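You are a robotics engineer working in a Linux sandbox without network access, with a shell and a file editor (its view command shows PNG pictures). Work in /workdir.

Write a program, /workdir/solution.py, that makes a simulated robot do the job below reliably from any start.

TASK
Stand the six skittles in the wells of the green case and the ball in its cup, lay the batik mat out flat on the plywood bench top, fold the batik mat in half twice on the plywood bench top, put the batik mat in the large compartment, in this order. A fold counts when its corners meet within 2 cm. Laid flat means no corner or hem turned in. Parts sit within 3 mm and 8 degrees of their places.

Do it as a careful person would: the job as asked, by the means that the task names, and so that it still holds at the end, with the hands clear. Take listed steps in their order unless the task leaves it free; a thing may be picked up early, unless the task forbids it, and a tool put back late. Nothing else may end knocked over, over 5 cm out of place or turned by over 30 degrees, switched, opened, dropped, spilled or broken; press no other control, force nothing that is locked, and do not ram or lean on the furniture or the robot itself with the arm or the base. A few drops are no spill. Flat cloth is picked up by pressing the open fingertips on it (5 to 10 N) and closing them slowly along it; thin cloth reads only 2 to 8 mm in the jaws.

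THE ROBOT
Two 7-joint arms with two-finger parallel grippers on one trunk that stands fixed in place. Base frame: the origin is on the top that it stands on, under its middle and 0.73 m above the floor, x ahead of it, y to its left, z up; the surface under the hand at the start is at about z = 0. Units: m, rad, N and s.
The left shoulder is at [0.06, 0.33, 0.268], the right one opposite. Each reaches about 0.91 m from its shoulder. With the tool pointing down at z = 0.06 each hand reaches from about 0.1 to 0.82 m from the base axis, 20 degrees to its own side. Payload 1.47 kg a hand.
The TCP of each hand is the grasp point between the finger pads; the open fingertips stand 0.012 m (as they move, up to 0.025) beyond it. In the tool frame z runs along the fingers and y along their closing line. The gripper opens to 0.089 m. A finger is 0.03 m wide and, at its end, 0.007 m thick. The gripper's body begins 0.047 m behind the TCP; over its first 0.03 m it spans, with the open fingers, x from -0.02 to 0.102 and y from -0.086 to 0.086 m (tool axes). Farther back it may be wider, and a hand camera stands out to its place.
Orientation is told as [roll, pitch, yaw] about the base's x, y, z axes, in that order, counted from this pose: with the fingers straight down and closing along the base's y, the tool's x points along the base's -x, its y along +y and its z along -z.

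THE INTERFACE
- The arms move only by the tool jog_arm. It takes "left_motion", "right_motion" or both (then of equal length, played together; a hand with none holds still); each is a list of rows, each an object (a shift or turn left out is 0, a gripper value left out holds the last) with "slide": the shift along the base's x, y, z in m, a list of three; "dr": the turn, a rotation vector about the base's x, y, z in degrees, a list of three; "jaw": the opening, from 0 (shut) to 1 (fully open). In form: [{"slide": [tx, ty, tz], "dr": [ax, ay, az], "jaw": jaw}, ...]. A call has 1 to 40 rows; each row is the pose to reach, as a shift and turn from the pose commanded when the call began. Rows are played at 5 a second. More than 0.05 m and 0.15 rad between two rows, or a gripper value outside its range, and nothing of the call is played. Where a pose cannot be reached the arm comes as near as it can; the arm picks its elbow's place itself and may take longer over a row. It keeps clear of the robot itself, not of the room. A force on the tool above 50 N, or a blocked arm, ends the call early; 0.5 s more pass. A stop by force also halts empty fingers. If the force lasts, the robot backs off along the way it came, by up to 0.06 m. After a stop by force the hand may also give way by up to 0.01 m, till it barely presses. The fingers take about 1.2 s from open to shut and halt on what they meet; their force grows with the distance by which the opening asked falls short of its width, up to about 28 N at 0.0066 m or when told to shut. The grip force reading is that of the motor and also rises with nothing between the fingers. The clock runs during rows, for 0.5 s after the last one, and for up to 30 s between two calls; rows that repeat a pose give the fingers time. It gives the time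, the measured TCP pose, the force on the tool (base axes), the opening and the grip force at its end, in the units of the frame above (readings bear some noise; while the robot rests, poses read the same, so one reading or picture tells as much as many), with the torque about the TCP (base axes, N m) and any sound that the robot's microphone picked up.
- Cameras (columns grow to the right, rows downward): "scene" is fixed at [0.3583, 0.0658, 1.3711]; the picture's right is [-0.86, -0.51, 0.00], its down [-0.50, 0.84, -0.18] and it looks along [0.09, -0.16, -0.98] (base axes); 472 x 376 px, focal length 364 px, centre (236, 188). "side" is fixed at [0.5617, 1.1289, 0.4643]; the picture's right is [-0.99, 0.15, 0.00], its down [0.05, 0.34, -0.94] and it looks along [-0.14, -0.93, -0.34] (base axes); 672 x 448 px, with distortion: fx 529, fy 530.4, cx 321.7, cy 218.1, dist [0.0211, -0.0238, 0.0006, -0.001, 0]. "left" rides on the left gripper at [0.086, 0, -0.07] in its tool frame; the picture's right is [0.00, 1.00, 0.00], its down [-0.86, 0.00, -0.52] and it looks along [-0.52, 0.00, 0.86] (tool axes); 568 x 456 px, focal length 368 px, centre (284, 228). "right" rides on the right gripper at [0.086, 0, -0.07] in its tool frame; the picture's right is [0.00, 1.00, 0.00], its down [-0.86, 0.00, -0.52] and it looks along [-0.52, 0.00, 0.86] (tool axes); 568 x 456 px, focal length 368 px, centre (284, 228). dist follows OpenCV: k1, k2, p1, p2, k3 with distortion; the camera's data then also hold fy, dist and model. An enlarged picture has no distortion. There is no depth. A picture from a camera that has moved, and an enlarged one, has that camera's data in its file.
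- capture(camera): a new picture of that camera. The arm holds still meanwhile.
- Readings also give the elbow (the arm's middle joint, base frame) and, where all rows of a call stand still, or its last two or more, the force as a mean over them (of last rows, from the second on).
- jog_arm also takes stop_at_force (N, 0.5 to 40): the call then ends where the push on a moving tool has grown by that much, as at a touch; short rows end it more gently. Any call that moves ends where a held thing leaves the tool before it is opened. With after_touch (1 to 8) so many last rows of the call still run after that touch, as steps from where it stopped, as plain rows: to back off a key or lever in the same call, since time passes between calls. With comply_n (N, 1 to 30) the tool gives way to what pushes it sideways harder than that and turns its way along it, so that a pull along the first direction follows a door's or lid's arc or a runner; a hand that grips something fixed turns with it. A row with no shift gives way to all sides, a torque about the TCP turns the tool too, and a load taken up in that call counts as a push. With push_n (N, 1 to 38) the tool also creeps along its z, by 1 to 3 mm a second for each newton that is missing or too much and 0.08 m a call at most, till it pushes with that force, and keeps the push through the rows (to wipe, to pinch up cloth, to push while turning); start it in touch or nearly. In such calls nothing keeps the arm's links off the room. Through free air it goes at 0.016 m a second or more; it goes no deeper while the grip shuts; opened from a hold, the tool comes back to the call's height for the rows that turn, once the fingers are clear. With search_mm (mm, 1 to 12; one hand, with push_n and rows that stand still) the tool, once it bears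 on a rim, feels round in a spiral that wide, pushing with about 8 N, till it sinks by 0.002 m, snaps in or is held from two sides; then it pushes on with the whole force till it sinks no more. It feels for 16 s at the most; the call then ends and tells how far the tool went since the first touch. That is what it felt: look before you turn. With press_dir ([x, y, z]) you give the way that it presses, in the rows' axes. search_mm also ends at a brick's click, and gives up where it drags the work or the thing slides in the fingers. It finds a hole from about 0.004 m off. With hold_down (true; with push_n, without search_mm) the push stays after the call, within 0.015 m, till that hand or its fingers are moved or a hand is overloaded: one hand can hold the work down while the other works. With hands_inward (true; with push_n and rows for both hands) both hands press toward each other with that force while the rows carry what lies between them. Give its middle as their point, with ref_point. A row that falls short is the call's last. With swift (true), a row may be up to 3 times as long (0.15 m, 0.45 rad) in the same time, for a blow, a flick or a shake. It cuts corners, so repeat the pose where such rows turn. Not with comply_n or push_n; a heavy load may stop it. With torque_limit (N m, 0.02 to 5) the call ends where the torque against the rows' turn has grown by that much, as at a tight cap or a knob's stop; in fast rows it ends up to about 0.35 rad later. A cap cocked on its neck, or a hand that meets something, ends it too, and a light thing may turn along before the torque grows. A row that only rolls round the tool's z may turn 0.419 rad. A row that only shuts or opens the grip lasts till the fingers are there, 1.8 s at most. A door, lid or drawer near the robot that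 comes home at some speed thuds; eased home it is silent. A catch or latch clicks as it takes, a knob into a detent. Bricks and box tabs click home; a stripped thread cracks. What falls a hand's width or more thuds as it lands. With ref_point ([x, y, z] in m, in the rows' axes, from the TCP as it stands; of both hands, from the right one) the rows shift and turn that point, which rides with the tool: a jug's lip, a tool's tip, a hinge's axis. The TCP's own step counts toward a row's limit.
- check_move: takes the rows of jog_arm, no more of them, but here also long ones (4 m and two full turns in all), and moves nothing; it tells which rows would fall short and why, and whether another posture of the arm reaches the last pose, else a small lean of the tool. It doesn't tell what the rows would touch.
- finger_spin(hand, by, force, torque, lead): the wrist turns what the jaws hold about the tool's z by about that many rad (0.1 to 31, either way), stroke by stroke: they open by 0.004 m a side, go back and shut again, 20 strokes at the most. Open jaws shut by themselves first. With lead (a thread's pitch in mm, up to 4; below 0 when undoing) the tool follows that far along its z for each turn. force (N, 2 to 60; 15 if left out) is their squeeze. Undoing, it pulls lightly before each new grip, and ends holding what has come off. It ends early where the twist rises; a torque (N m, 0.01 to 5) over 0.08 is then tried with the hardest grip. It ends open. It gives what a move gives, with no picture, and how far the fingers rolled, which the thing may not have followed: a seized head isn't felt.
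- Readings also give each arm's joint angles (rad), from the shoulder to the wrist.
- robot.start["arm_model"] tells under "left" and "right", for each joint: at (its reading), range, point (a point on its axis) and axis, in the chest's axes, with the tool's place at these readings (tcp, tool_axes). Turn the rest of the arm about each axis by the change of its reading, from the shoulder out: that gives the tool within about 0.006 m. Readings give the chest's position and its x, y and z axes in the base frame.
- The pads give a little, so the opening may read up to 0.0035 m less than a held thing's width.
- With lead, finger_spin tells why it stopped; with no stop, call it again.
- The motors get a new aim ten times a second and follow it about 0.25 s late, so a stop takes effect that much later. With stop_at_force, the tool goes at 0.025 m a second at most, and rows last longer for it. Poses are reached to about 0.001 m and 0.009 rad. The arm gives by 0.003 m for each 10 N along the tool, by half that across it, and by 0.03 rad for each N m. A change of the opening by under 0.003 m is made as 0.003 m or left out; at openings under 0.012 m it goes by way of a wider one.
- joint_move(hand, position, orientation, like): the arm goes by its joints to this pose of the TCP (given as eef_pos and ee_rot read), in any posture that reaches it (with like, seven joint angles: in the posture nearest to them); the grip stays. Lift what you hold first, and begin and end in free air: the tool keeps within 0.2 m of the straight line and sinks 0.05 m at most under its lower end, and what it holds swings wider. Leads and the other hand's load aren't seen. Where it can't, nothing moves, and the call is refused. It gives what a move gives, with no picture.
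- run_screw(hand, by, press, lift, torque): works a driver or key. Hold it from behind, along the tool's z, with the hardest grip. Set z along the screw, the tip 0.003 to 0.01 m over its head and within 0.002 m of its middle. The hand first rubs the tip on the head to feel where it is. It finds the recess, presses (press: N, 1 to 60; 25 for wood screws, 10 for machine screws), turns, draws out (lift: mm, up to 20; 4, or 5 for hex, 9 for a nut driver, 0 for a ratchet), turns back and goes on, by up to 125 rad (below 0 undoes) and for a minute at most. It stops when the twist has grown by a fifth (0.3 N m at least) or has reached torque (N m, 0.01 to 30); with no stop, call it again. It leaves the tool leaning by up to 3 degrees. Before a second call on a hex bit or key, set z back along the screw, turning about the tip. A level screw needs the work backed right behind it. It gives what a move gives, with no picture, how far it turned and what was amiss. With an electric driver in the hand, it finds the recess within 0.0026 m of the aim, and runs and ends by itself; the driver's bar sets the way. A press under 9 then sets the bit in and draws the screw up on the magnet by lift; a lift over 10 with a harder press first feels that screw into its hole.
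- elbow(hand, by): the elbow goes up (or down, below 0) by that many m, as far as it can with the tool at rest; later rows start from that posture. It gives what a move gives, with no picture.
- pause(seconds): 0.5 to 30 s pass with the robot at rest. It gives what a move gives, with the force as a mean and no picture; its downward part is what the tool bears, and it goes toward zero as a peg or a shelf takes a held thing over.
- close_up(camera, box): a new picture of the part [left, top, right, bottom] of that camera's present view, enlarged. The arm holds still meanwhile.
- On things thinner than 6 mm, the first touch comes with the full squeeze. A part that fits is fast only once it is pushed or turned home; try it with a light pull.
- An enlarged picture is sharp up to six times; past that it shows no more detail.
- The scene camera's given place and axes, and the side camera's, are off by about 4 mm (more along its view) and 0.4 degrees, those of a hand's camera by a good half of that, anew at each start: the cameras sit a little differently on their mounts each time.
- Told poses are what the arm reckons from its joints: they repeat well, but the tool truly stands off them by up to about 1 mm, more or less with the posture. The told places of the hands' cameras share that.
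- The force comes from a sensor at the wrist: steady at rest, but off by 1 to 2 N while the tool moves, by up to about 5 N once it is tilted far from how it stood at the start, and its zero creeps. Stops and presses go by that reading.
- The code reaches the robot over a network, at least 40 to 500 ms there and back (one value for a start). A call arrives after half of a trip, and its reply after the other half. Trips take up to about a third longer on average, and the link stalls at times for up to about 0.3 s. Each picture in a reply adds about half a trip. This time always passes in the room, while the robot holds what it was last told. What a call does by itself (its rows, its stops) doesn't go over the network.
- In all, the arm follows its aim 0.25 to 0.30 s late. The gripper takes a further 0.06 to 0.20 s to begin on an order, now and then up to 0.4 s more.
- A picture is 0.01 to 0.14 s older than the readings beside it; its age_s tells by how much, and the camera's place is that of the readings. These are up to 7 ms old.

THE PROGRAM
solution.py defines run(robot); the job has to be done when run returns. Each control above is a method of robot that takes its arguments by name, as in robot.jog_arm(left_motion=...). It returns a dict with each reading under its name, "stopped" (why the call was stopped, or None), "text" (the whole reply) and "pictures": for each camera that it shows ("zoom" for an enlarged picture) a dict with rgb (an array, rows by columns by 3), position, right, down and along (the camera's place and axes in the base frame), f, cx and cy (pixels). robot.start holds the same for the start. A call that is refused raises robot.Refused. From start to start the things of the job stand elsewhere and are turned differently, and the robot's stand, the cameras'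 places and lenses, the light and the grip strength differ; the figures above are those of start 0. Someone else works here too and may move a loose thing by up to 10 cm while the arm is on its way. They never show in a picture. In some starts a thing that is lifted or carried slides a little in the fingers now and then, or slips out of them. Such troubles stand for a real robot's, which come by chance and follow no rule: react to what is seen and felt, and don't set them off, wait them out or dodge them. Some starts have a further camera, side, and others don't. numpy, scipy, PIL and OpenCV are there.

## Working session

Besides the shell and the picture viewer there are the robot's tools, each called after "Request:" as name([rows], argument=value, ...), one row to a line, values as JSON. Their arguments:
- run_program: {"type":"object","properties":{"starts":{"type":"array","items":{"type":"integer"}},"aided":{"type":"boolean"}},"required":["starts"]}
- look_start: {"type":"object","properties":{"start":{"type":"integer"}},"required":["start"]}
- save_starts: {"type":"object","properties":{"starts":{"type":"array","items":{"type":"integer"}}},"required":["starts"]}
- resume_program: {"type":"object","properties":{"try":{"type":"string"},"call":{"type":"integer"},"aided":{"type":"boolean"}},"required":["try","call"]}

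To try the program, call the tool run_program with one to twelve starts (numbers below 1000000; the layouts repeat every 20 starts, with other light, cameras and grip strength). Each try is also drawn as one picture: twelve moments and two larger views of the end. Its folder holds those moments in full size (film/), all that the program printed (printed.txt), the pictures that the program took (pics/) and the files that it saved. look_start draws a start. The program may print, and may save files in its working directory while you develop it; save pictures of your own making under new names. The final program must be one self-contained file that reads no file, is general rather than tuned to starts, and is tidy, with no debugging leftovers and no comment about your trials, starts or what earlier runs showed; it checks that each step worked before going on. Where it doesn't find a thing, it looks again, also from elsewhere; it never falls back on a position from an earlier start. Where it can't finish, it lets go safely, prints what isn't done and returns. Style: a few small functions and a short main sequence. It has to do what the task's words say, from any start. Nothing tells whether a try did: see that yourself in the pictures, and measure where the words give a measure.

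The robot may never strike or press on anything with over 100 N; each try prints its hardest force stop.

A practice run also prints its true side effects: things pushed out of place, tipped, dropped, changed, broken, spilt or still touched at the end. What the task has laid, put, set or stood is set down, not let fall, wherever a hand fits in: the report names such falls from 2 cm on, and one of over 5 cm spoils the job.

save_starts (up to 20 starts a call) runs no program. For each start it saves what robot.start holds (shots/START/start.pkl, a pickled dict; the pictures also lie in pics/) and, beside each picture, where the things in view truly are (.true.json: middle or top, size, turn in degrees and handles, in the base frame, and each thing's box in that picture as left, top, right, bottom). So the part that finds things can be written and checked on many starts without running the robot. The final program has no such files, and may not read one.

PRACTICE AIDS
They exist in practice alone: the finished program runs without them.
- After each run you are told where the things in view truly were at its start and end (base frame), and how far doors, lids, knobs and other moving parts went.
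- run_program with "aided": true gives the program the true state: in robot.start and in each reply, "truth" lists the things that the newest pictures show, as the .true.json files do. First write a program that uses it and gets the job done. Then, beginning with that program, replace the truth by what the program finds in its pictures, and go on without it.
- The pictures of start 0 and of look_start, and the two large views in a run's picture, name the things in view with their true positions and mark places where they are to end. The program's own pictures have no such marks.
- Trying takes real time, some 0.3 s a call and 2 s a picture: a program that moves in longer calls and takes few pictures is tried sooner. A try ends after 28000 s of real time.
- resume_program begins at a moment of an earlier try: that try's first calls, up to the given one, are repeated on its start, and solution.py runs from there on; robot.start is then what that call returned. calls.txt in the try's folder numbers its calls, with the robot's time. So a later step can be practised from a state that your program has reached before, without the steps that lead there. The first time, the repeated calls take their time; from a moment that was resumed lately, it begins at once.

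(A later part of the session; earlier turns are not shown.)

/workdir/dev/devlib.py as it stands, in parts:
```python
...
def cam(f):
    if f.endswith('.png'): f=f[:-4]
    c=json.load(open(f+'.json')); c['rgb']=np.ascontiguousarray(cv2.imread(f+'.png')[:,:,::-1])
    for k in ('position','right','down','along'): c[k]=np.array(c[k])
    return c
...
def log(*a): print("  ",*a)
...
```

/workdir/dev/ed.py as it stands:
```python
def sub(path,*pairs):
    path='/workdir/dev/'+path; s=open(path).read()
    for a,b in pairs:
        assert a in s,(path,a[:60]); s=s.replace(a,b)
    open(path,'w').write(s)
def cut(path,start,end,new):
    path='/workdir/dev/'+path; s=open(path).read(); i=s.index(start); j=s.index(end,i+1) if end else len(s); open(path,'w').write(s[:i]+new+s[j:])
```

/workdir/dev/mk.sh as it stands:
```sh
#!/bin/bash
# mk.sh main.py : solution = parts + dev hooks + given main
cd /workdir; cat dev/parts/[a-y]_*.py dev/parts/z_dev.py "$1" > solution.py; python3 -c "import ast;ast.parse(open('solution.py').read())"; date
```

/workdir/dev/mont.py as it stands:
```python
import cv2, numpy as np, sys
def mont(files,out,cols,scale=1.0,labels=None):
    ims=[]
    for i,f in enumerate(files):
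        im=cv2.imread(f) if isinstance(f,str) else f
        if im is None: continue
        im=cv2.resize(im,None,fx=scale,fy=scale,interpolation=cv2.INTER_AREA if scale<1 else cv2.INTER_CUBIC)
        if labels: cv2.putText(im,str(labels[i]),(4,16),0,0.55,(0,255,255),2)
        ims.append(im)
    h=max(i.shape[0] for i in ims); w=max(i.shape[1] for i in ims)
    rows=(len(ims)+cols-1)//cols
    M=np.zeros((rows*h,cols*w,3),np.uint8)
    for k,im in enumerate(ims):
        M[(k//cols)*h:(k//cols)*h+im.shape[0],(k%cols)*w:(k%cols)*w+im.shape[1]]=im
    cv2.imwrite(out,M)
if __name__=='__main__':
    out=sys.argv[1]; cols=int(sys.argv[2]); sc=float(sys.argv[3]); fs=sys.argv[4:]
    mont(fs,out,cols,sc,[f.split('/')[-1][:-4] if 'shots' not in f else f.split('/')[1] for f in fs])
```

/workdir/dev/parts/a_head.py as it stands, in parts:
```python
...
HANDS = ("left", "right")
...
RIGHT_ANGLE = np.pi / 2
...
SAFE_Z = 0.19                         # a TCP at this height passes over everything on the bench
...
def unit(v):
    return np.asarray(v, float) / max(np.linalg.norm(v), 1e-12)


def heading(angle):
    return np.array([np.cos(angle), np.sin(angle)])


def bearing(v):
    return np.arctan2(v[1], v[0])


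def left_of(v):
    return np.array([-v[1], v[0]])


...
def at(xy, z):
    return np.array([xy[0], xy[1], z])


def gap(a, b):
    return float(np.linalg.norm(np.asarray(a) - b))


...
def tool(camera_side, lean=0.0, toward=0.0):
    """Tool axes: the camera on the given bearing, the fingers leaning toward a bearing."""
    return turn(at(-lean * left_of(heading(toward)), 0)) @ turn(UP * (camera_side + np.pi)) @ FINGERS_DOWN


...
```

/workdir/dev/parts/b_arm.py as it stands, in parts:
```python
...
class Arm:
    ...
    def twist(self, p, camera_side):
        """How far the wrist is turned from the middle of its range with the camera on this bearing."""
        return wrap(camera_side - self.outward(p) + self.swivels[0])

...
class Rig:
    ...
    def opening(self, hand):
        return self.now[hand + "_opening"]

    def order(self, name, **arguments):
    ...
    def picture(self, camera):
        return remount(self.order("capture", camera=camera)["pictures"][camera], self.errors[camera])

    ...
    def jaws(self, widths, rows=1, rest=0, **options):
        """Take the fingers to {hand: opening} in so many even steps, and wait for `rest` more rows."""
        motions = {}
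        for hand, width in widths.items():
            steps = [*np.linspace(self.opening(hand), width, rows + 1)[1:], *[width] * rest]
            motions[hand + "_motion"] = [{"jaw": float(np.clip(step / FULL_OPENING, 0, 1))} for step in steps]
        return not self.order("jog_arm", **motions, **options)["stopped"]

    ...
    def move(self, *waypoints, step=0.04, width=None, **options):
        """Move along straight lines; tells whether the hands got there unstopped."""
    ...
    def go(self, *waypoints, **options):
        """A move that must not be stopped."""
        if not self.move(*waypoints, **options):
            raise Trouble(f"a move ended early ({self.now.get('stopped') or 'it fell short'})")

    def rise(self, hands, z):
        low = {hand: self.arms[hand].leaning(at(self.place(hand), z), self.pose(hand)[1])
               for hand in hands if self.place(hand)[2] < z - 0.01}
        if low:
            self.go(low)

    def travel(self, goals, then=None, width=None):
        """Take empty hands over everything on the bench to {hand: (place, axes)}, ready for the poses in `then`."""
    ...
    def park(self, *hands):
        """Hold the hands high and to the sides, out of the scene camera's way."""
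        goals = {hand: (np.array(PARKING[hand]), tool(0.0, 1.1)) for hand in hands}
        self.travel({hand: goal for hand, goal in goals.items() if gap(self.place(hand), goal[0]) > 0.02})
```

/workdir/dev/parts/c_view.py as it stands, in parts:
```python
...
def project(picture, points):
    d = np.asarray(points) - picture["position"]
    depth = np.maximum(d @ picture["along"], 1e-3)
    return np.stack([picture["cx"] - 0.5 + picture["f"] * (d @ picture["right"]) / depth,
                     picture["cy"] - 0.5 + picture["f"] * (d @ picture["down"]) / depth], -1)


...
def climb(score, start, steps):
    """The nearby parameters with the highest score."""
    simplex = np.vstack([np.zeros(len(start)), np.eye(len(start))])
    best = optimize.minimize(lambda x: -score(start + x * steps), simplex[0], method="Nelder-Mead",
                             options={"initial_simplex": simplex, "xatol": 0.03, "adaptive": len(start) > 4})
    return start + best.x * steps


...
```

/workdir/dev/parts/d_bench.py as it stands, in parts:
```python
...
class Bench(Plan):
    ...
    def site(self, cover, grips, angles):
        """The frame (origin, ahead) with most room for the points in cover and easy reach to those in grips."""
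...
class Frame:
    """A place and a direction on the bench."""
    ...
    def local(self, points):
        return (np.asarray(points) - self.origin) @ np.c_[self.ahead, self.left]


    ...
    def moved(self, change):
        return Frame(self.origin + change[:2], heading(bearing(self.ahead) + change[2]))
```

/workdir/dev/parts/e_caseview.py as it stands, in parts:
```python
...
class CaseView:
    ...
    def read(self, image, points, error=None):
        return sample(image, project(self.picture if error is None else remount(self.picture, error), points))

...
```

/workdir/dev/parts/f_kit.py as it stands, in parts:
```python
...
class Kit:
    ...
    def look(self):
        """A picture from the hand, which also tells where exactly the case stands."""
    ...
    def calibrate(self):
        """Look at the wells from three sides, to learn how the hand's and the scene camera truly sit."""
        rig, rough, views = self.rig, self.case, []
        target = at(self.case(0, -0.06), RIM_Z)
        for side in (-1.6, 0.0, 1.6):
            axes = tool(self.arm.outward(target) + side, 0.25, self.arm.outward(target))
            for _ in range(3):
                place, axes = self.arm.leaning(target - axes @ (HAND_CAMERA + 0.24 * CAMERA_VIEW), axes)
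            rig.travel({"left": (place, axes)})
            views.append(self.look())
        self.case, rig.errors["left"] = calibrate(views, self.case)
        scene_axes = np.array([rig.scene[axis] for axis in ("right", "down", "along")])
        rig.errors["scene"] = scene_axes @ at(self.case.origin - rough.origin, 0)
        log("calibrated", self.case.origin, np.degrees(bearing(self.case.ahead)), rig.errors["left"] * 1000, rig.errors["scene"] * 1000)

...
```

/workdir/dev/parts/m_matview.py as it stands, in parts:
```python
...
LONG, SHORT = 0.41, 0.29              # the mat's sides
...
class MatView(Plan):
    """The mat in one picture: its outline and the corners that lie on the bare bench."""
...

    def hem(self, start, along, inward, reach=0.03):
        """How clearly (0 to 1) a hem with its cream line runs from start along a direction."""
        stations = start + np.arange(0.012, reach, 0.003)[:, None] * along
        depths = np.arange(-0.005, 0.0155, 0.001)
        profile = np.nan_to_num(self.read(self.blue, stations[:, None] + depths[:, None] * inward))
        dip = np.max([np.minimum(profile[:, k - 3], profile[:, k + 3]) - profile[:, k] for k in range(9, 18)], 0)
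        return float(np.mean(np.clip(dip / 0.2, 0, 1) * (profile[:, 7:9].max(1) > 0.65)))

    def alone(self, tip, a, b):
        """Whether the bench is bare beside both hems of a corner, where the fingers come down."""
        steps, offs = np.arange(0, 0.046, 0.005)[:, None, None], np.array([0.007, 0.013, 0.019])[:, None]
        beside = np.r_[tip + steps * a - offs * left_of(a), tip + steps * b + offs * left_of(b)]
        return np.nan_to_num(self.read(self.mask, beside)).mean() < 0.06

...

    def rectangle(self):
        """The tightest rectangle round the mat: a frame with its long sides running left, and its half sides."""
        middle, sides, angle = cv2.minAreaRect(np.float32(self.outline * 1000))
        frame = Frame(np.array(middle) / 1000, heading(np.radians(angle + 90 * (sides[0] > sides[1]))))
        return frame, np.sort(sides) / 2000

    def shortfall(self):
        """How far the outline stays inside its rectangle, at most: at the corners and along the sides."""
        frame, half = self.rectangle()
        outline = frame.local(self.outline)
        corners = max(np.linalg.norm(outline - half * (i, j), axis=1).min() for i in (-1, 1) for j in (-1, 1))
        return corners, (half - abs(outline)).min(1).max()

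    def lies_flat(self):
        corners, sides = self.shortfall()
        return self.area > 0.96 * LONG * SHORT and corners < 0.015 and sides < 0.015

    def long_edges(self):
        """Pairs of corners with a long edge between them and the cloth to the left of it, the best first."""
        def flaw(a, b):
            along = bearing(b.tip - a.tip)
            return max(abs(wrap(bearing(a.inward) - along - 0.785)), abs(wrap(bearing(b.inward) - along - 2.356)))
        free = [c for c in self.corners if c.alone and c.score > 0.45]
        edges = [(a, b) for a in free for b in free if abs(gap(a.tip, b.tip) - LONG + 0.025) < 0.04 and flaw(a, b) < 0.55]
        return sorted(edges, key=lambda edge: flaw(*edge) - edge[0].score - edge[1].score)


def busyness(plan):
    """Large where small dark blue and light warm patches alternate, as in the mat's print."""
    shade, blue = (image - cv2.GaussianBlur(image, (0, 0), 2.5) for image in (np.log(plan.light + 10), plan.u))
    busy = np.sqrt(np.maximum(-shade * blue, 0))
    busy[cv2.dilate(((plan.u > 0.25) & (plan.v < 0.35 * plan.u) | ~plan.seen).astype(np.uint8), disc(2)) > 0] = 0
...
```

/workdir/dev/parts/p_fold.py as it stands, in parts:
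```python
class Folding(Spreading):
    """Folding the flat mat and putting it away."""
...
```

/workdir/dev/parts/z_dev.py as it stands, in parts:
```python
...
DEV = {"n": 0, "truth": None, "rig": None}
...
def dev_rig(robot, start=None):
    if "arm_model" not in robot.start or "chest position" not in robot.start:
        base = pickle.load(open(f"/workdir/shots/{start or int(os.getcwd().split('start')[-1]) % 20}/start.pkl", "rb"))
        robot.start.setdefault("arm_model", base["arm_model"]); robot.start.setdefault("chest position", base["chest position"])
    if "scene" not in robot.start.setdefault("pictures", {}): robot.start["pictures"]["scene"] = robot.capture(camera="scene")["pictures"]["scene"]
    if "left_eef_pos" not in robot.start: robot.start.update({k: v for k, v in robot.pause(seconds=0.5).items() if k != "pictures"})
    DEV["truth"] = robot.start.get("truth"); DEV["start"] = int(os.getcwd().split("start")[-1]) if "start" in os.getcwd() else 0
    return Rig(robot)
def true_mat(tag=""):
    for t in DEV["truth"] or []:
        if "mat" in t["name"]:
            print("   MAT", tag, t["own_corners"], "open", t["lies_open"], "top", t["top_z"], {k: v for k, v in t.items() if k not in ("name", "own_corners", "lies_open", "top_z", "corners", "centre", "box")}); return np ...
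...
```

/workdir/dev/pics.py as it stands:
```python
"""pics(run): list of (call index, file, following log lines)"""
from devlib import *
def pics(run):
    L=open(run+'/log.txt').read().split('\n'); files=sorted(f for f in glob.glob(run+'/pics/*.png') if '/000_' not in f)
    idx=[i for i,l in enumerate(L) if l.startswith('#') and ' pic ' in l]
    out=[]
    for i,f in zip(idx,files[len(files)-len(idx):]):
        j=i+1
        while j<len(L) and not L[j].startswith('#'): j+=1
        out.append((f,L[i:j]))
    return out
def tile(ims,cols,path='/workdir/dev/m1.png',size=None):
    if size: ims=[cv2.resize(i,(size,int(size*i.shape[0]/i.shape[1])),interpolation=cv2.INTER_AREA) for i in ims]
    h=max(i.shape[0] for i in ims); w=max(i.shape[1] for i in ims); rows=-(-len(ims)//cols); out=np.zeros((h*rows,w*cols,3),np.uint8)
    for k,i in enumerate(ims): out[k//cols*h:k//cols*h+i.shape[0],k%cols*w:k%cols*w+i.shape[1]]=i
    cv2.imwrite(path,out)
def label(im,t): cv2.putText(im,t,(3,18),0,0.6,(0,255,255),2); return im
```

View /workdir/dev/m1.png

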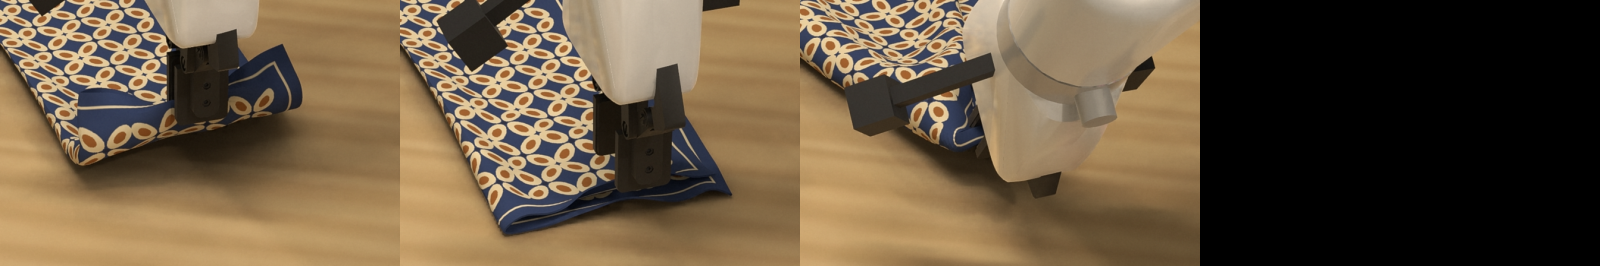

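```bash
cd /workdir; grep -v site runs/025_start11/log.txt | sed -n '8,60p' | grep -v "^  File\|^    \|pic" | cut -c1-215
```

```text
#6 t344.5 jog_a R [ 0.524 -0.236  0.026] r[   0    0 -152] F[-1.8, 0.1, 8.4] o40.0 c0.16 s0.6
#7 t347.1 jog_a R [ 0.517 -0.222  0.027] r[   0    0 -153] F[0.8, -1.5, 6.9] o6.7 c0.15 s0.6
#8 t348.3 jog_a R [ 0.515 -0.221  0.056] r[   0    0 -152] F[-0.1, 0.5, -0.6] o6.7 c0.15 s0.6
#9 t352.7 jog_a R [ 0.483 -0.231  0.41 ] r[   0    0 -154] F[0.2, 0.3, -0.4] o6.7 c0.11 s0.5
#10 t356.4 jog_a R [ 0.384 -0.028  0.191] r[   0    0 -154] F[-0.1, 0.4, -0.6] o6.7 c0.03 s0.8
#11 t357.8 elbow R [ 0.384 -0.027  0.191] r[   0    0 -154] F[-0.2, 0.4, -0.6] o6.7 c0.10 s0.5
#12 t360.2 jog_a R [0.324 0.098 0.069] r[   0    0 -154] F[-0.1, 0.2, -0.4] o6.7 c0.03 s0.6
   MAT held [[0.289, 0.054, 0.048], [0.459, -0.25, 0.005], [0.394, -0.24, 0.003], [0.277, 0.066, 0.078]] open 0.46 top 0.078 {}
#15 t362.8 jog_a R [0.324 0.098 0.069] r[   0    0 -154] F[-0.1, 0.4, -0.3] o29.7 c0.03 s0.6
   MAT open [[0.25, 0.1, 0.008], [0.459, -0.25, 0.005], [0.394, -0.241, 0.003], [0.24, 0.11, 0.001]] open 0.52 top 0.025 {}
#16 t364.8 jog_a R [0.297 0.152 0.07 ] r[   0    0 -154] F[0.2, 0.0, -0.5] o29.7 c0.02 s0.6
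   MAT out [[0.25, 0.1, 0.008], [0.459, -0.25, 0.005], [0.394, -0.241, 0.003], [0.24, 0.11, 0.001]] open 0.52 top 0.025 {}
RES (0.03, 0, 0.045, 0.03, 0.0) 0.0067 0.0067 held [[-56, 167, 78], [-50, 151, 48]] open [[-70, 223, 1], [-65, 209, 8]] out [[-70, 223, 1], [-65, 209, 8], [-84, -160, 3], [-30, -197, 5]]
#18 t366.8 jog_a R [0.298 0.152 0.191] r[   0    0 -154] F[0.2, 0.4, -0.1] o29.7 c0.05 s0.6
#19 t369.6 joint R [ 0.5   -0.351  0.641] r[   0   63 -180] F[-0.2, 1.2, -0.7] o29.7 c0.05 s0.6
   MAT  [[0.25, 0.1, 0.008], [0.459, -0.25, 0.005], [0.394, -0.241, 0.003], [0.24, 0.11, 0.001]] open 0.52 top 0.025 {}
#21 t372.4 joint R [ 0.48  -0.228  0.19 ] r[   0    0 -155] F[0.4, 0.2, -0.2] o29.7 c0.11 s0.6
#22 t374.0 jog_a R [ 0.479 -0.228  0.1  ] r[   0    0 -155] F[0.3, 0.3, -0.6] o38.9 c0.13 s0.5
#23 t375.5 jog_a R [ 0.48  -0.228  0.03 ] r[   0    0 -155] F[0.1, -0.1, -0.3] o38.9 c0.14 s0.6
#24 t377.1 jog_a R [ 0.482 -0.228  0.026] r[   0    0 -155] F[-0.9, 0.2, 7.2] o39.2 c0.15 s0.6
#25 t379.8 jog_a R [ 0.476 -0.214  0.028] r[   0    0 -156] F[1.5, -1.5, 6.2] o10.8 c0.14 s0.6
#26 t380.8 jog_a R [ 0.473 -0.213  0.056] r[   0    0 -156] F[0.2, 0.4, -0.4] o10.8 c0.13 s0.5
#27 t385.0 jog_a R [ 0.483 -0.231  0.41 ] r[   0    0 -154] F[0.3, 0.2, -0.6] o10.8 c0.10 s0.5
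#28 t386.3 joint R [ 0.483 -0.232  0.41 ] r[   0    0 -154] F[0.4, 0.0, -0.5] o10.8 c0.12 s0.6
#29 t388.9 jog_a R [ 0.421 -0.105  0.278] r[  10    0 -155] F[-0.6, 0.3, -1.0] o10.8 c0.02 s0.9
#30 t390.4 elbow R [ 0.421 -0.105  0.277] r[  10    0 -155] F[-0.3, 0.6, -0.4] o10.8 c0.11 s0.5
#31 t393.0 jog_a R [0.358 0.028 0.12 ] r[  28    0 -154] F[-1.2, 0.5, -1.0] o11.1 c0.01 s0.7
#32 t394.3 elbow R [0.358 0.028 0.12 ] r[  28    0 -154] F[-1.0, 0.2, -0.7] o11.1 c0.06 s0.5
#33 t396.2 jog_a R [0.318 0.111 0.047] r[  40    0 -154] F[-1.6, 0.3, -0.7] o11.1 c0.00 s0.7
   MAT held [[0.411, -0.276, 0.001], [0.303, 0.091, 0.043], [0.437, -0.068, 0.004], [0.459, -0.234, 0.001]] open 0.44 top 0.043 {}
#35 t399.0 jog_a R [0.317 0.112 0.047] r[  40    0 -154] F[-2.0, 0.6, -0.3] o30.5 c0.00 s0.7
   MAT open [[0.411, -0.276, 0.001], [0.297, 0.102, 0.02], [0.437, -0.068, 0.003], [0.459, -0.234, 0.001]] open 0.44 top 0.037 {}
#36 t401.8 jog_a R [0.298 0.15  0.079] r[  40    0 -154] F[-1.7, 0.4, -0.6] o30.5 c0.09 s0.1 right hand out of reach, approached as far as the arm can: row 6 (row 6: the arm would meet the other arm; short by 0.011 
Traceback (most recent call last):
<run_path>.Trouble: a move ended early (it fell short)
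```

```bash
cd /workdir/dev; python3 - <<'E'
from ed import *
cut('parts/m_matview.py','    def hem(self, start','    def alone(','''    def hemmed(self, stations, inward):
        """How clearly (0 to 1) the hem's cream line shows just inside each of these points of the outline."""
        depths = np.arange(-0.005, 0.0155, 0.001)
        profile = np.nan_to_num(self.read(self.blue, stations[:, None] + depths[:, None] * np.atleast_2d(inward)[:, None]))
        dip = np.max([np.minimum(profile[:, k - 3], profile[:, k + 3]) - profile[:, k] for k in range(9, 18)], 0)
        return np.clip(dip / 0.2, 0, 1) * (profile[:, 7:9].max(1) > 0.65)

    def hem(self, tip, along, inward):
        return float(self.hemmed(tip + np.arange(0.012, 0.03, 0.003)[:, None] * along, inward).mean())

''')
cut('parts/m_matview.py','    def rectangle(self):','    def long_edges(','''    def rectangle(self):
        """The rectangle that most of the outline follows: a frame with its long sides running left, and its half sides."""
        middle, sides, angle = cv2.minAreaRect(np.float32(self.outline * 1000))
        rough = Frame(np.array(middle) / 1000, heading(np.radians(angle + 90 * (sides[0] > sides[1]))))
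        def fit(x):
            offsets = (abs(rough.moved(x[:3]).local(self.outline[::3])) - x[3:]).max(1)
            return np.exp(-(offsets / 0.004) ** 2).sum() - np.maximum(abs(offsets), 0.004).sum() * 10
        x = climb(fit, np.r_[0, 0, 0, np.sort(sides) / 2000 - 0.002], np.array([0.003, 0.003, 0.015, 0.003, 0.003]))
        return rough.moved(x[:3]), x[3:]

    def flaws(self):
        """How far the outline stays from each corner of its rectangle, and from its sides at most."""
        frame, half = self.rectangle()
        outline = frame.local(self.outline)
        corners = [np.linalg.norm(outline - half * (i, j), axis=1).min() for i in (-1, 1) for j in (-1, 1)]
        return np.reshape(corners, (2, 2)), abs((abs(outline) - half).max(1)).max()

    def bare_stretch(self):
        """The longest stretch of the outline along which no hem shows."""
        ring = ndimage.gaussian_filter1d(self.outline, 3, axis=0, mode="wrap")
        along = np.roll(ring, -5, 0) - np.roll(ring, 5, 0)
        bare = self.hemmed(ring, left_of(along.T).T / np.linalg.norm(along, axis=1, keepdims=True)) < 0.5
        bare = ndimage.uniform_filter1d(bare.astype(float), 15, mode="wrap") > 0.6
        runs = ndimage.label(np.r_[bare, bare])[0]
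        return np.bincount(runs.ravel())[1:].max(initial=0) * self.cell

    def lies_flat(self):
        corners, sides = self.flaws()
        return self.area > 0.96 * LONG * SHORT and corners.max() < 0.013 and sides < 0.012 and self.bare_stretch() < 0.04

''')
E
cat > t3.py <<'E'
from pics import *
import time
for run in sorted(glob.glob('/workdir/runs/017_start*')):
    for f,L in pics(run):
        if any(l.startswith('   look') for l in L):
            m=[l for l in L if l.startswith('   MAT')][0]; op=float(m.split('open')[1].split()[0])
            if op<0.88: continue
            C=np.array(eval(m[m.index('[['):m.index(']]')+2])); p=cam(f); v=MatView(p,C[:,:2].mean(0),0.27)
            t=time.time(); F,half=v.rectangle(); t=time.time()-t; c,s=v.flaws(); loc=F.local(C[:,:2]); loc-=np.median(loc-np.sign(loc)*(0.145,0.205),0)
            err=np.linalg.norm(loc-np.sign(loc)*(0.145,0.205),axis=1); order=np.lexsort((loc[:,1]>0,loc[:,0]>0))
            print(run.split('start')[1].ljust(2),op,'a%.3f'%(v.area/LONG/SHORT),(2000*half).round().astype(int),(c.ravel()*1000).round().astype(int),'s%.0f'%(s*1000),'bare%.0f'%(1000*v.bare_stretch()),v.lies_flat(),'true',(err[order]*1000).round().astype(int),(C[order,2]*1000).round().astype(int))
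print(t)
E
python3 t3.py
```

```text
0  0.93 a0.945 [287 403] [ 2 25 12 17] s27 bare38 False true [ 6 19 29 24] [ 1 16 10  1]
0  0.94 a0.957 [291 400] [ 1 33 14  2] s23 bare115 False true [ 3 38 17  3] [ 1 14  9 12]
10 0.89 a0.898 [284 406] [ 3  1 60  4] s49 bare157 False true [  5   1 105   8] [1 2 1 6]
10 0.99 a0.999 [287 412] [4 4 1 3] s6 bare84 False true [4 2 2 6] [1 1 1 7]
12 0.98 a0.994 [289 407] [ 4  4 13  1] s11 bare24 True true [ 2  2 13  4] [9 1 8 6]
12 0.99 a1.003 [289 412] [ 2  6 10  1] s7 bare16 True true [4 6 8 4] [11  2 10  3]
3  0.97 a0.997 [289 412] [22  3  0 22] s17 bare25 False true [33  5  5 22] [ 1 12  1  7]
4  0.98 a1.004 [292 408] [11  1  1 14] s11 bare3 False true [ 7  5  5 14] [ 1 10  7  1]
4  0.98 a0.999 [288 412] [ 9  1  1 17] s12 bare4 False true [ 5  6  5 19] [1 9 4 1]
4  0.99 a1.009 [292 411] [ 9  2  1 17] s12 bare8 False true [ 9  5  5 15] [9 5 2 1]
5  0.93 a0.935 [284 406] [12  1 38 13] s37 bare139 False true [18  5 73 18] [12  5  1  1]
5  0.99 a1.000 [289 412] [10  6  2  9] s11 bare41 False true [15  1  1  8] [15  3  1  1]
6  0.98 a0.975 [287 405] [ 0 10 10  1] s10 bare0 True true [ 2  7 10  2] [7 1 1 1]
6  0.98 a0.978 [286 406] [ 0  6 11  4] s8 bare0 True true [ 5  5 10  8] [7 1 1 1]
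6  0.98 a0.977 [285 406] [1 7 8 1] s7 bare42 False true [ 5 14  5  8] [10  2  1  1]
7  0.97 a0.974 [287 402] [7 6 9 6] s8 bare21 True true [ 6  3 13 15] [ 9  1 10  2]
8  0.96 a0.979 [288 404] [11 16  6  3] s15 bare48 False true [ 9 22 11 11] [ 1  1 11 15]
8  0.98 a0.994 [290 407] [12  4  2  9] s10 bare9 True true [19  2  2 13] [ 1  2  8 12]
8  0.97 a0.991 [289 410] [18  3  1 10] s16 bare72 False true [31  0  0 13] [ 8  1  7 11]
8  0.93 a0.943 [271 411] [ 1  1  1 11] s8 bare374 False true [14 16 14 20] [ 7  1  7 11]
8  0.94 a0.946 [272 411] [ 1  1  0 10] s7 bare371 False true [14 15 14 19] [ 7  1  7 11]
9  0.99 a1.010 [291 410] [ 3 11  0  8] s8 bare0 True true [3 8 2 5] [1 1 7 1]
9  0.98 a0.997 [290 411] [ 3 35  5  6] s26 bare47 False true [ 3 52  3  3] [1 1 1 1]
9  0.97 a0.992 [288 413] [ 3 28  3  7] s27 bare97 False true [ 3 52  3  7] [1 8 1 1]
9  0.93 a0.944 [271 413] [ 1 13  3  6] s12 bare372 False true [17 36 17 21] [1 7 1 1]
9  0.94 a0.968 [276 414] [ 4 20  2  3] s15 bare364 False true [16 34 18 16] [1 3 3 1]
9  0.93 a0.952 [275 413] [ 6 20  2  5] s16 bare366 False true [18 37 18 18] [1 5 3 1]
9  0.96 a0.981 [286 412] [11 29  2  5] s24 bare141 False true [13 34 13 14] [1 1 1 1]
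9  0.95 a0.974 [285 413] [10 29  2  5] s23 bare204 False true [14 36 14 14] [1 2 2 1]
0.011890888214111328
```

```bash
cd /workdir; cat > dev/main_x10.py <<'E'
def ideal(c, k):
    a, b, d = c[(k + 1) % 4], c[(k + 3) % 4], c[(k + 2) % 4]
    return np.round(1000 * np.array([gap(c[k, :2], a[:2]), gap(c[k, :2], b[:2]), gap(c[k, :2], d[:2]), c[k, 2]]))
def work(robot):
    rig = dev_rig(robot); DEV["start"] = 11; mat = Folding(rig)
    mat.look(mat.site.origin); c0 = true_mat()
    for k, kind in ((0, "A"), (1, "B"), (2, "C"), (3, "D")):
        c = true_mat(); tip = c[k, :2]; inward = unit(unit(c[(k + 1) % 4, :2] - tip) + unit(c[(k + 3) % 4, :2] - tip))
        hand = "left" if mat.site.local(tip)[1] > 0 else "right"
        place, across, w = {"A": (0.0125, inward, 0.043), "B": (0.03, inward, 0.036), "C": (0.026, left_of(inward), 0.04), "D": (0.02, left_of(inward), 0.044)}[kind]
        place = tip + place * inward
        ax = min((tool(bearing(across) + s * RIGHT_ANGLE) for s in (1, -1)), key=lambda a: abs(rig.arms[hand].twist(place, bearing(a[:, 0]))))
        P = lambda z, d=0: {hand: (at(place + d * inward, z), ax)}
        def shot():
            rig.move(P(0.1)); pic = rig.picture(hand); u, v = project(pic, at(tip + 0.015 * inward, 0)).astype(int); rig.order("close_up", camera=hand, box=[int(u - 110), int(v - 88), int(u + 110), int(v + 88)])
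            return ideal(true_mat(), k)
        rig.travel(P(0.1), {hand: [P(0.02)[hand]]}, w); before = shot()
        rig.go(P(0.05), P(0.028), step=0.025); rig.jaws({hand: w}, rest=2, push_n=7)
        for _ in range(3):
            if rig.jaws({hand: 0}, rows=int(1 + w / 0.006), rest=2, push_n=7): break
        rig.move(P(0.16, 0.06), step=0.02); o = rig.opening(hand); rig.order("pause", seconds=15)
        rig.move(P(0.045, -0.012), step=0.02); rig.jaws({hand: 0.04}); after = shot()
        tip = true_mat()[k, :2]; ax2 = ax; place = tip + 0.018 * inward
        rig.move(P(0.04), width=0.0); rig.move(P(0.03)); rig.jaws({hand: 0}, rest=15, push_n=12); rig.move(P(0.05)); rig.jaws({hand: 0.04}); ironed = shot()
        print("RES", kind, o, before, after, ironed)
        rig.rise([hand], SAFE_Z)
        if k % 2 == 0: rig.park(hand)
    return "".join(l for l in open("log.txt") if "RES" in l)
E
dev/mk.sh dev/main_x10.py
```

```text
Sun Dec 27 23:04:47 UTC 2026
```

Request:
resume_program(try="015_start11", call=145, aided=true)

```text
start 11: the program ran to its end; ended at 510 s after 103 calls; force stops 0; side effects: none; picture: runs/026_start11/film.png
truly, at the start (base frame, m): green game case middle [0.716, 0.14, 0.012], turned 112.0 degrees; red ball middle [0.631, 0.219, 0.02], turned 112.0 degrees; wooden skittle middle [0.745, 0.055, 0.041], turned 112.0 degrees; wooden skittle middle [0.715, 0.116, 0.041], turned 112.0 degrees; wooden skittle middle [0.694, 0.181, 0.041], turned 112.0 degrees; wooden skittle middle [0.659, 0.026, 0.041], turned 112.0 degrees; wooden skittle middle [0.639, 0.091, 0.041], turned 112.0 degrees; wooden skittle middle [0.609, 0.152, 0.041], turned 112.0 degrees; batik mat middle [0.422, 0.143, 0.022],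 its own corners [[0.476, 0.079, 0.001], [0.336, 0.08, 0.002], [0.38, 0.086, 0.047], [0.533, 0.174, 0.022]], 20% lying open; plywood bench top top [0.546, -0.058, 0.0], turned -180.0 degrees; large compartment top [0.671, 0.122, 0.004], turned 112.0 degrees
truly, at the end (base frame, m): green game case middle [0.716, 0.14, 0.012], turned 112.0 degrees; red ball middle [0.631, 0.219, 0.02], turned 112.0 degrees; wooden skittle middle [0.745, 0.055, 0.041], turned 112.0 degrees; wooden skittle middle [0.715, 0.116, 0.041], turned 112.0 degrees; wooden skittle middle [0.694, 0.181, 0.041], turned 112.0 degrees; wooden skittle middle [0.659, 0.026, 0.041], turned 112.0 degrees; wooden skittle middle [0.639, 0.091, 0.041], turned 112.0 degrees; wooden skittle middle [0.609, 0.152, 0.041], turned 112.0 degrees; batik mat middle [0.439, -0.07, 0.004], its own corners [[0.658, -0.18, 0.001], [0.44, 0.166, 0.005], [0.216, 0.04, 0.001], [0.431, -0.304, 0.005]], 91% lying open; plywood bench top top [0.546, -0.058, 0.0], turned -180.0 degrees; large compartment top [0.671, 0.122, 0.004], turned 112.0 degrees
RES A 0.0019 [411. 282. 501.   2.] [409. 280. 498.   3.] [410. 286. 502.   1.]
RES B 0.0019 [292. 410. 500.   6.] [284. 407. 497.   2.] [287. 410. 501.   5.]
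RES C 0.0027 [412. 287. 502.   1.] [404. 241. 498.  16.] [410. 239. 501.   2.]
RES D 0.0019 [288. 410. 465.   9.] [255. 403. 470.   8.] [259. 406. 470.   5.]
```

```bash
cd /workdir; R=$(ls -d runs/* | tail -1); cat > dev/t3.py <<E
from pics import *
ims=[cv2.imread(f) for f,L in pics('/workdir/$R') if "t', 'box" in L[0]]
tile(ims,6,size=300)
E
(cd dev; python3 t3.py)
```

```text
(no output)
```

View /workdir/dev/m1.png

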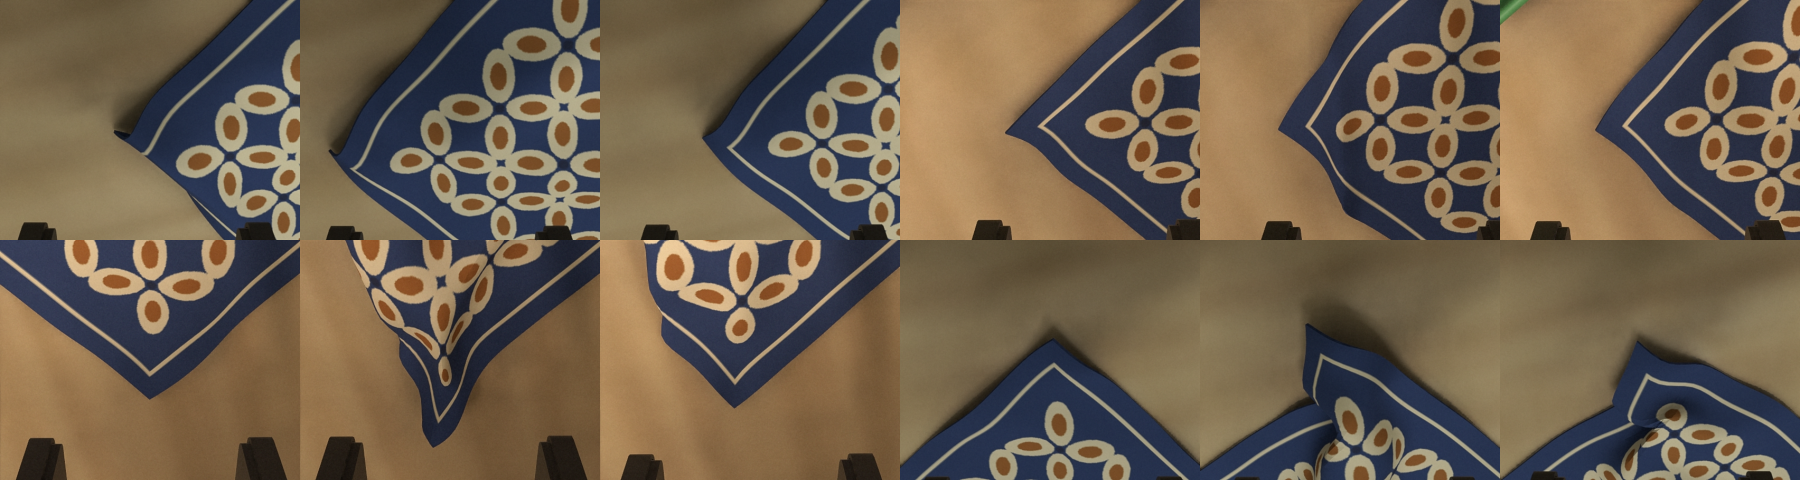

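```bash
cd /workdir; grep -B5 -m1 Trouble runs/017_start1/log.txt | cut -c1-330; grep site runs/017_start*/log.txt | awk 'NR%3==1' | cut -c10-70; cat > dev/t3.py <<'E'
from devlib import *
import re
def side_error(picture):
    light = picture["rgb"].max(-1).astype(np.float32)
    rows = light[int(0.68 * len(light)):]
    dark = cv2.GaussianBlur(np.clip(2 - rows / (0.3 * np.median(light)), 0, 1), (0, 0), 1)
    edges = np.abs(np.gradient(dark, axis=1))
    shifts = np.arange(-60, 61)
    match = [(edges * np.roll(edges[:, ::-1], s, 1)).sum() for s in shifts]
    return shifts[np.argmax(match)] / 2, max(match)/np.median(match)
for run in sorted(glob.glob('/workdir/runs/020_start*')):
    l=[l for l in open(run+'/log.txt') if 'calibrated' in l][0]
    fs=sorted(glob.glob(run+'/pics/*_left.png'))[:5]+sorted(glob.glob(run+'/pics/*_right.png'))[:1]
    print(run[-7:], l[l.index('[',20):].split(']')[0], [ '%.1f'%(-side_error(cam(f))[0]/368*125) for f in fs], '%.1f'%side_error(cam(fs[0]))[1])
E
cd dev; python3 t3.py
```

```text
#39 t69.4 jog_a R [ 0.537 -0.079  0.025] r[  0   0 138] F[-1.5, 0.0, 7.8] o43.6 c0.13 s0.7
#40 t73.7 jog_a R [ 0.536 -0.08   0.026] r[  0   0 138] F[-3.7, -2.0, 7.0] o2.3 c0.13 s0.7
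#41 t74.6 jog_a R [ 0.534 -0.08   0.041] r[  0   0 138] F[-2.2, -0.4, 0.2] o2.3 c0.13 s0.7
#42 t75.7 jog_a L [ 0.151 -0.111  0.121] r[   0    0 -120] F[3.2, 0.2, 0.2] o1.6 c0.18 s0.0 R [ 0.534 -0.079  0.12 ] r[  0   0 138] F[-3.0, 0.1, 0.0] o2.3 c0.12 s0.7
#43 t76.7 jog_a L [ 0.159 -0.103  0.132] r[   0    0 -120] F[1.7, 0.1, 0.2] o1.6 c0.18 s0.0 R [ 0.54  -0.099  0.146] r[  0   0 133] F[-1.7, 0.0, 0.1] o2.3 c0.12 s0.7 left hand out of reach, approached as far as the arm can: row 1 (row 1: the arm would meet the other arm; short by 0.018 m and 0.0 rad)
   Trouble a move ended early (it fell short)
start0/log.txt:   site [ 0.44 -0.05] 25.0 margin 0.0597312003
start1/log.txt:   site [ 0.41 -0.11] 59.99999999999999 margin
start10/log.txt:   site [ 0.39 -0.11] 25.0 margin 0.005182598
start12/log.txt:   site [ 0.43 -0.06] 29.999999999999996 marg
start2/log.txt:   site [ 0.43 -0.06] 25.0 margin 0.0461703054
start3/log.txt:   site [ 0.42 -0.08] 25.0 margin 0.0351825985
start4/log.txt:   site [ 0.4  -0.09] 25.0 margin 0.0243540108
start5/log.txt:   site [ 0.42 -0.07] 29.999999999999996 margi
start6/log.txt:   site [ 0.41 -0.09] 35.0 margin 0.0159591473
start7/log.txt:   site [ 0.42 -0.07] 29.999999999999996 margi
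start8/log.txt:   site [ 0.42 -0.07] 25.0 margin 0.0416275002
start9/log.txt:   site [ 0.42 -0.07] 29.999999999999996 margi
start10 [ 1.602 -4.684  0.467 ['1.9', '1.9', '2.0', '2.0', '1.9', '-2.7'] 16.2
start13 [-0.235  0.323 -5.509 ['-0.8', '-0.7', '-0.7', '-0.7', '-0.8', '-0.0'] 19.3
start14 [ 2.003  0.726 -1.964 ['2.4', '2.4', '2.4', '2.4', '2.5', '0.5'] 12.7
start15 [ 0.157  2.631 -0.865 ['0.8', '0.8', '0.8', '0.8', '0.8', '1.7'] 27.8
start16 [-1.101  1.312 -0.623 ['-1.0', '-1.0', '-1.0', '-1.0', '-1.0', '2.2'] 23.5
start17 [ 0.661  2.861 -0.266 ['0.8', '0.8', '0.8', '0.8', '0.8', '1.0'] 9.7
start18 [ 3.368 -1.377  2.361 ['3.2', '3.2', '3.2', '3.2', '3.2', '1.5'] 11.4
_start4 [ 0.582  1.975 -1.993 ['-0.3', '-0.3', '-0.3', '-0.3', '-0.3', '-0.3'] 28.4
_start5 [ 1.432  2.178 -1.022 ['1.2', '1.2', '1.4', '1.2', '1.2', '-6.6'] 18.8
_start6 [-1.688  0.469 -5.356 ['-1.9', '-1.9', '-1.9', '-1.9', '-1.9', '0.5'] 21.2
_start8 [-0.314  0.519 -3.442 ['-0.2', '-0.0', '-0.0', '-0.2', '-0.0', '1.0'] 11.8
_start9 [-1.254 -0.19  -0.834 ['-1.4', '-1.5', '-1.5', '-1.4', '-1.4', '-0.2'] 28.2
```

```bash
cd /workdir; cat > dev/t3.py <<'E'
from devlib import *
def sideways_error(picture):
    light = picture["rgb"].max(-1).astype(np.float32)
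    dark = np.clip(2 - light[int(0.68 * len(light)):] / (0.3 * np.median(light)), 0, 1)
    edges = np.gradient(cv2.GaussianBlur(dark, (0, 0), 1), axis=1)
    shift = max(range(-50, 51), key=lambda s: -(edges * np.roll(edges[:, ::-1], s, 1)).sum())
    return -0.125 * shift / 2 / picture["f"]
for run in sorted(glob.glob('/workdir/runs/017_start*')):
    print(run[-7:], *[[round(1000*sideways_error(cam(f)),1) for f in sorted(glob.glob(run+f'/pics/*_{h}.png'))[:6]] for h in HANDS])
E
cd dev; python3 t3.py
```

```text
_start0 [0.7, 0.8, 0.7, 0.7, 0.7, 0.7] [1.4, 1.4, 1.5, 1.4, 1.4, 1.5]
_start1 [0.2, 0.2] [3.7, 3.6, 4.1]
start10 [1.9, 1.9, 1.9, 1.9, 1.9, 1.9] [-2.7, -2.5, -2.5, -2.5, -2.5, -2.7]
start12 [1.2, 1.4, 1.2, 1.2, 1.2, 1.2] [-0.5, -0.5, -0.5, -0.7, -0.7, -0.7]
_start2 [0.7, 0.8, 0.8, 0.7, 0.8, 0.8] [-1.9, -1.7, -1.7, -1.7, -1.7, -1.7]
_start3 [-3.1, -3.6, -3.2, -3.2, -3.6, -3.2] [2.2, 2.2, 2.2, 2.2, 2.2]
_start4 [-0.3, -0.3, -0.5, -0.5, -0.5, -0.5] [-0.3, -0.3, -0.5, -0.3, -0.3, -0.3]
_start5 [1.2, 1.2, 1.2, 1.2, 1.2, 1.4] [-6.6, -6.1, -6.3, -6.5, -6.3, -6.1]
_start6 [-1.9, -2.0, -2.0, -2.0, -2.0, -1.9] [0.5, 0.5, 0.5, 0.5, 0.5, 0.5]
_start7 [-0.0, -0.0, -0.0, -0.0, -0.0] [0.5, 0.5, 0.5, 0.3, 0.5, 0.3]
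_start8 [-0.2, -0.2, -0.2, -0.2, -0.2, -0.2] [1.0, 1.0, 1.0, 0.8, 1.0, 1.0]
_start9 [-1.4, -1.5, -1.4, -1.5, -1.5, -1.5] [-0.2, -0.3, -0.3, -0.3, -0.3, -0.3]
```

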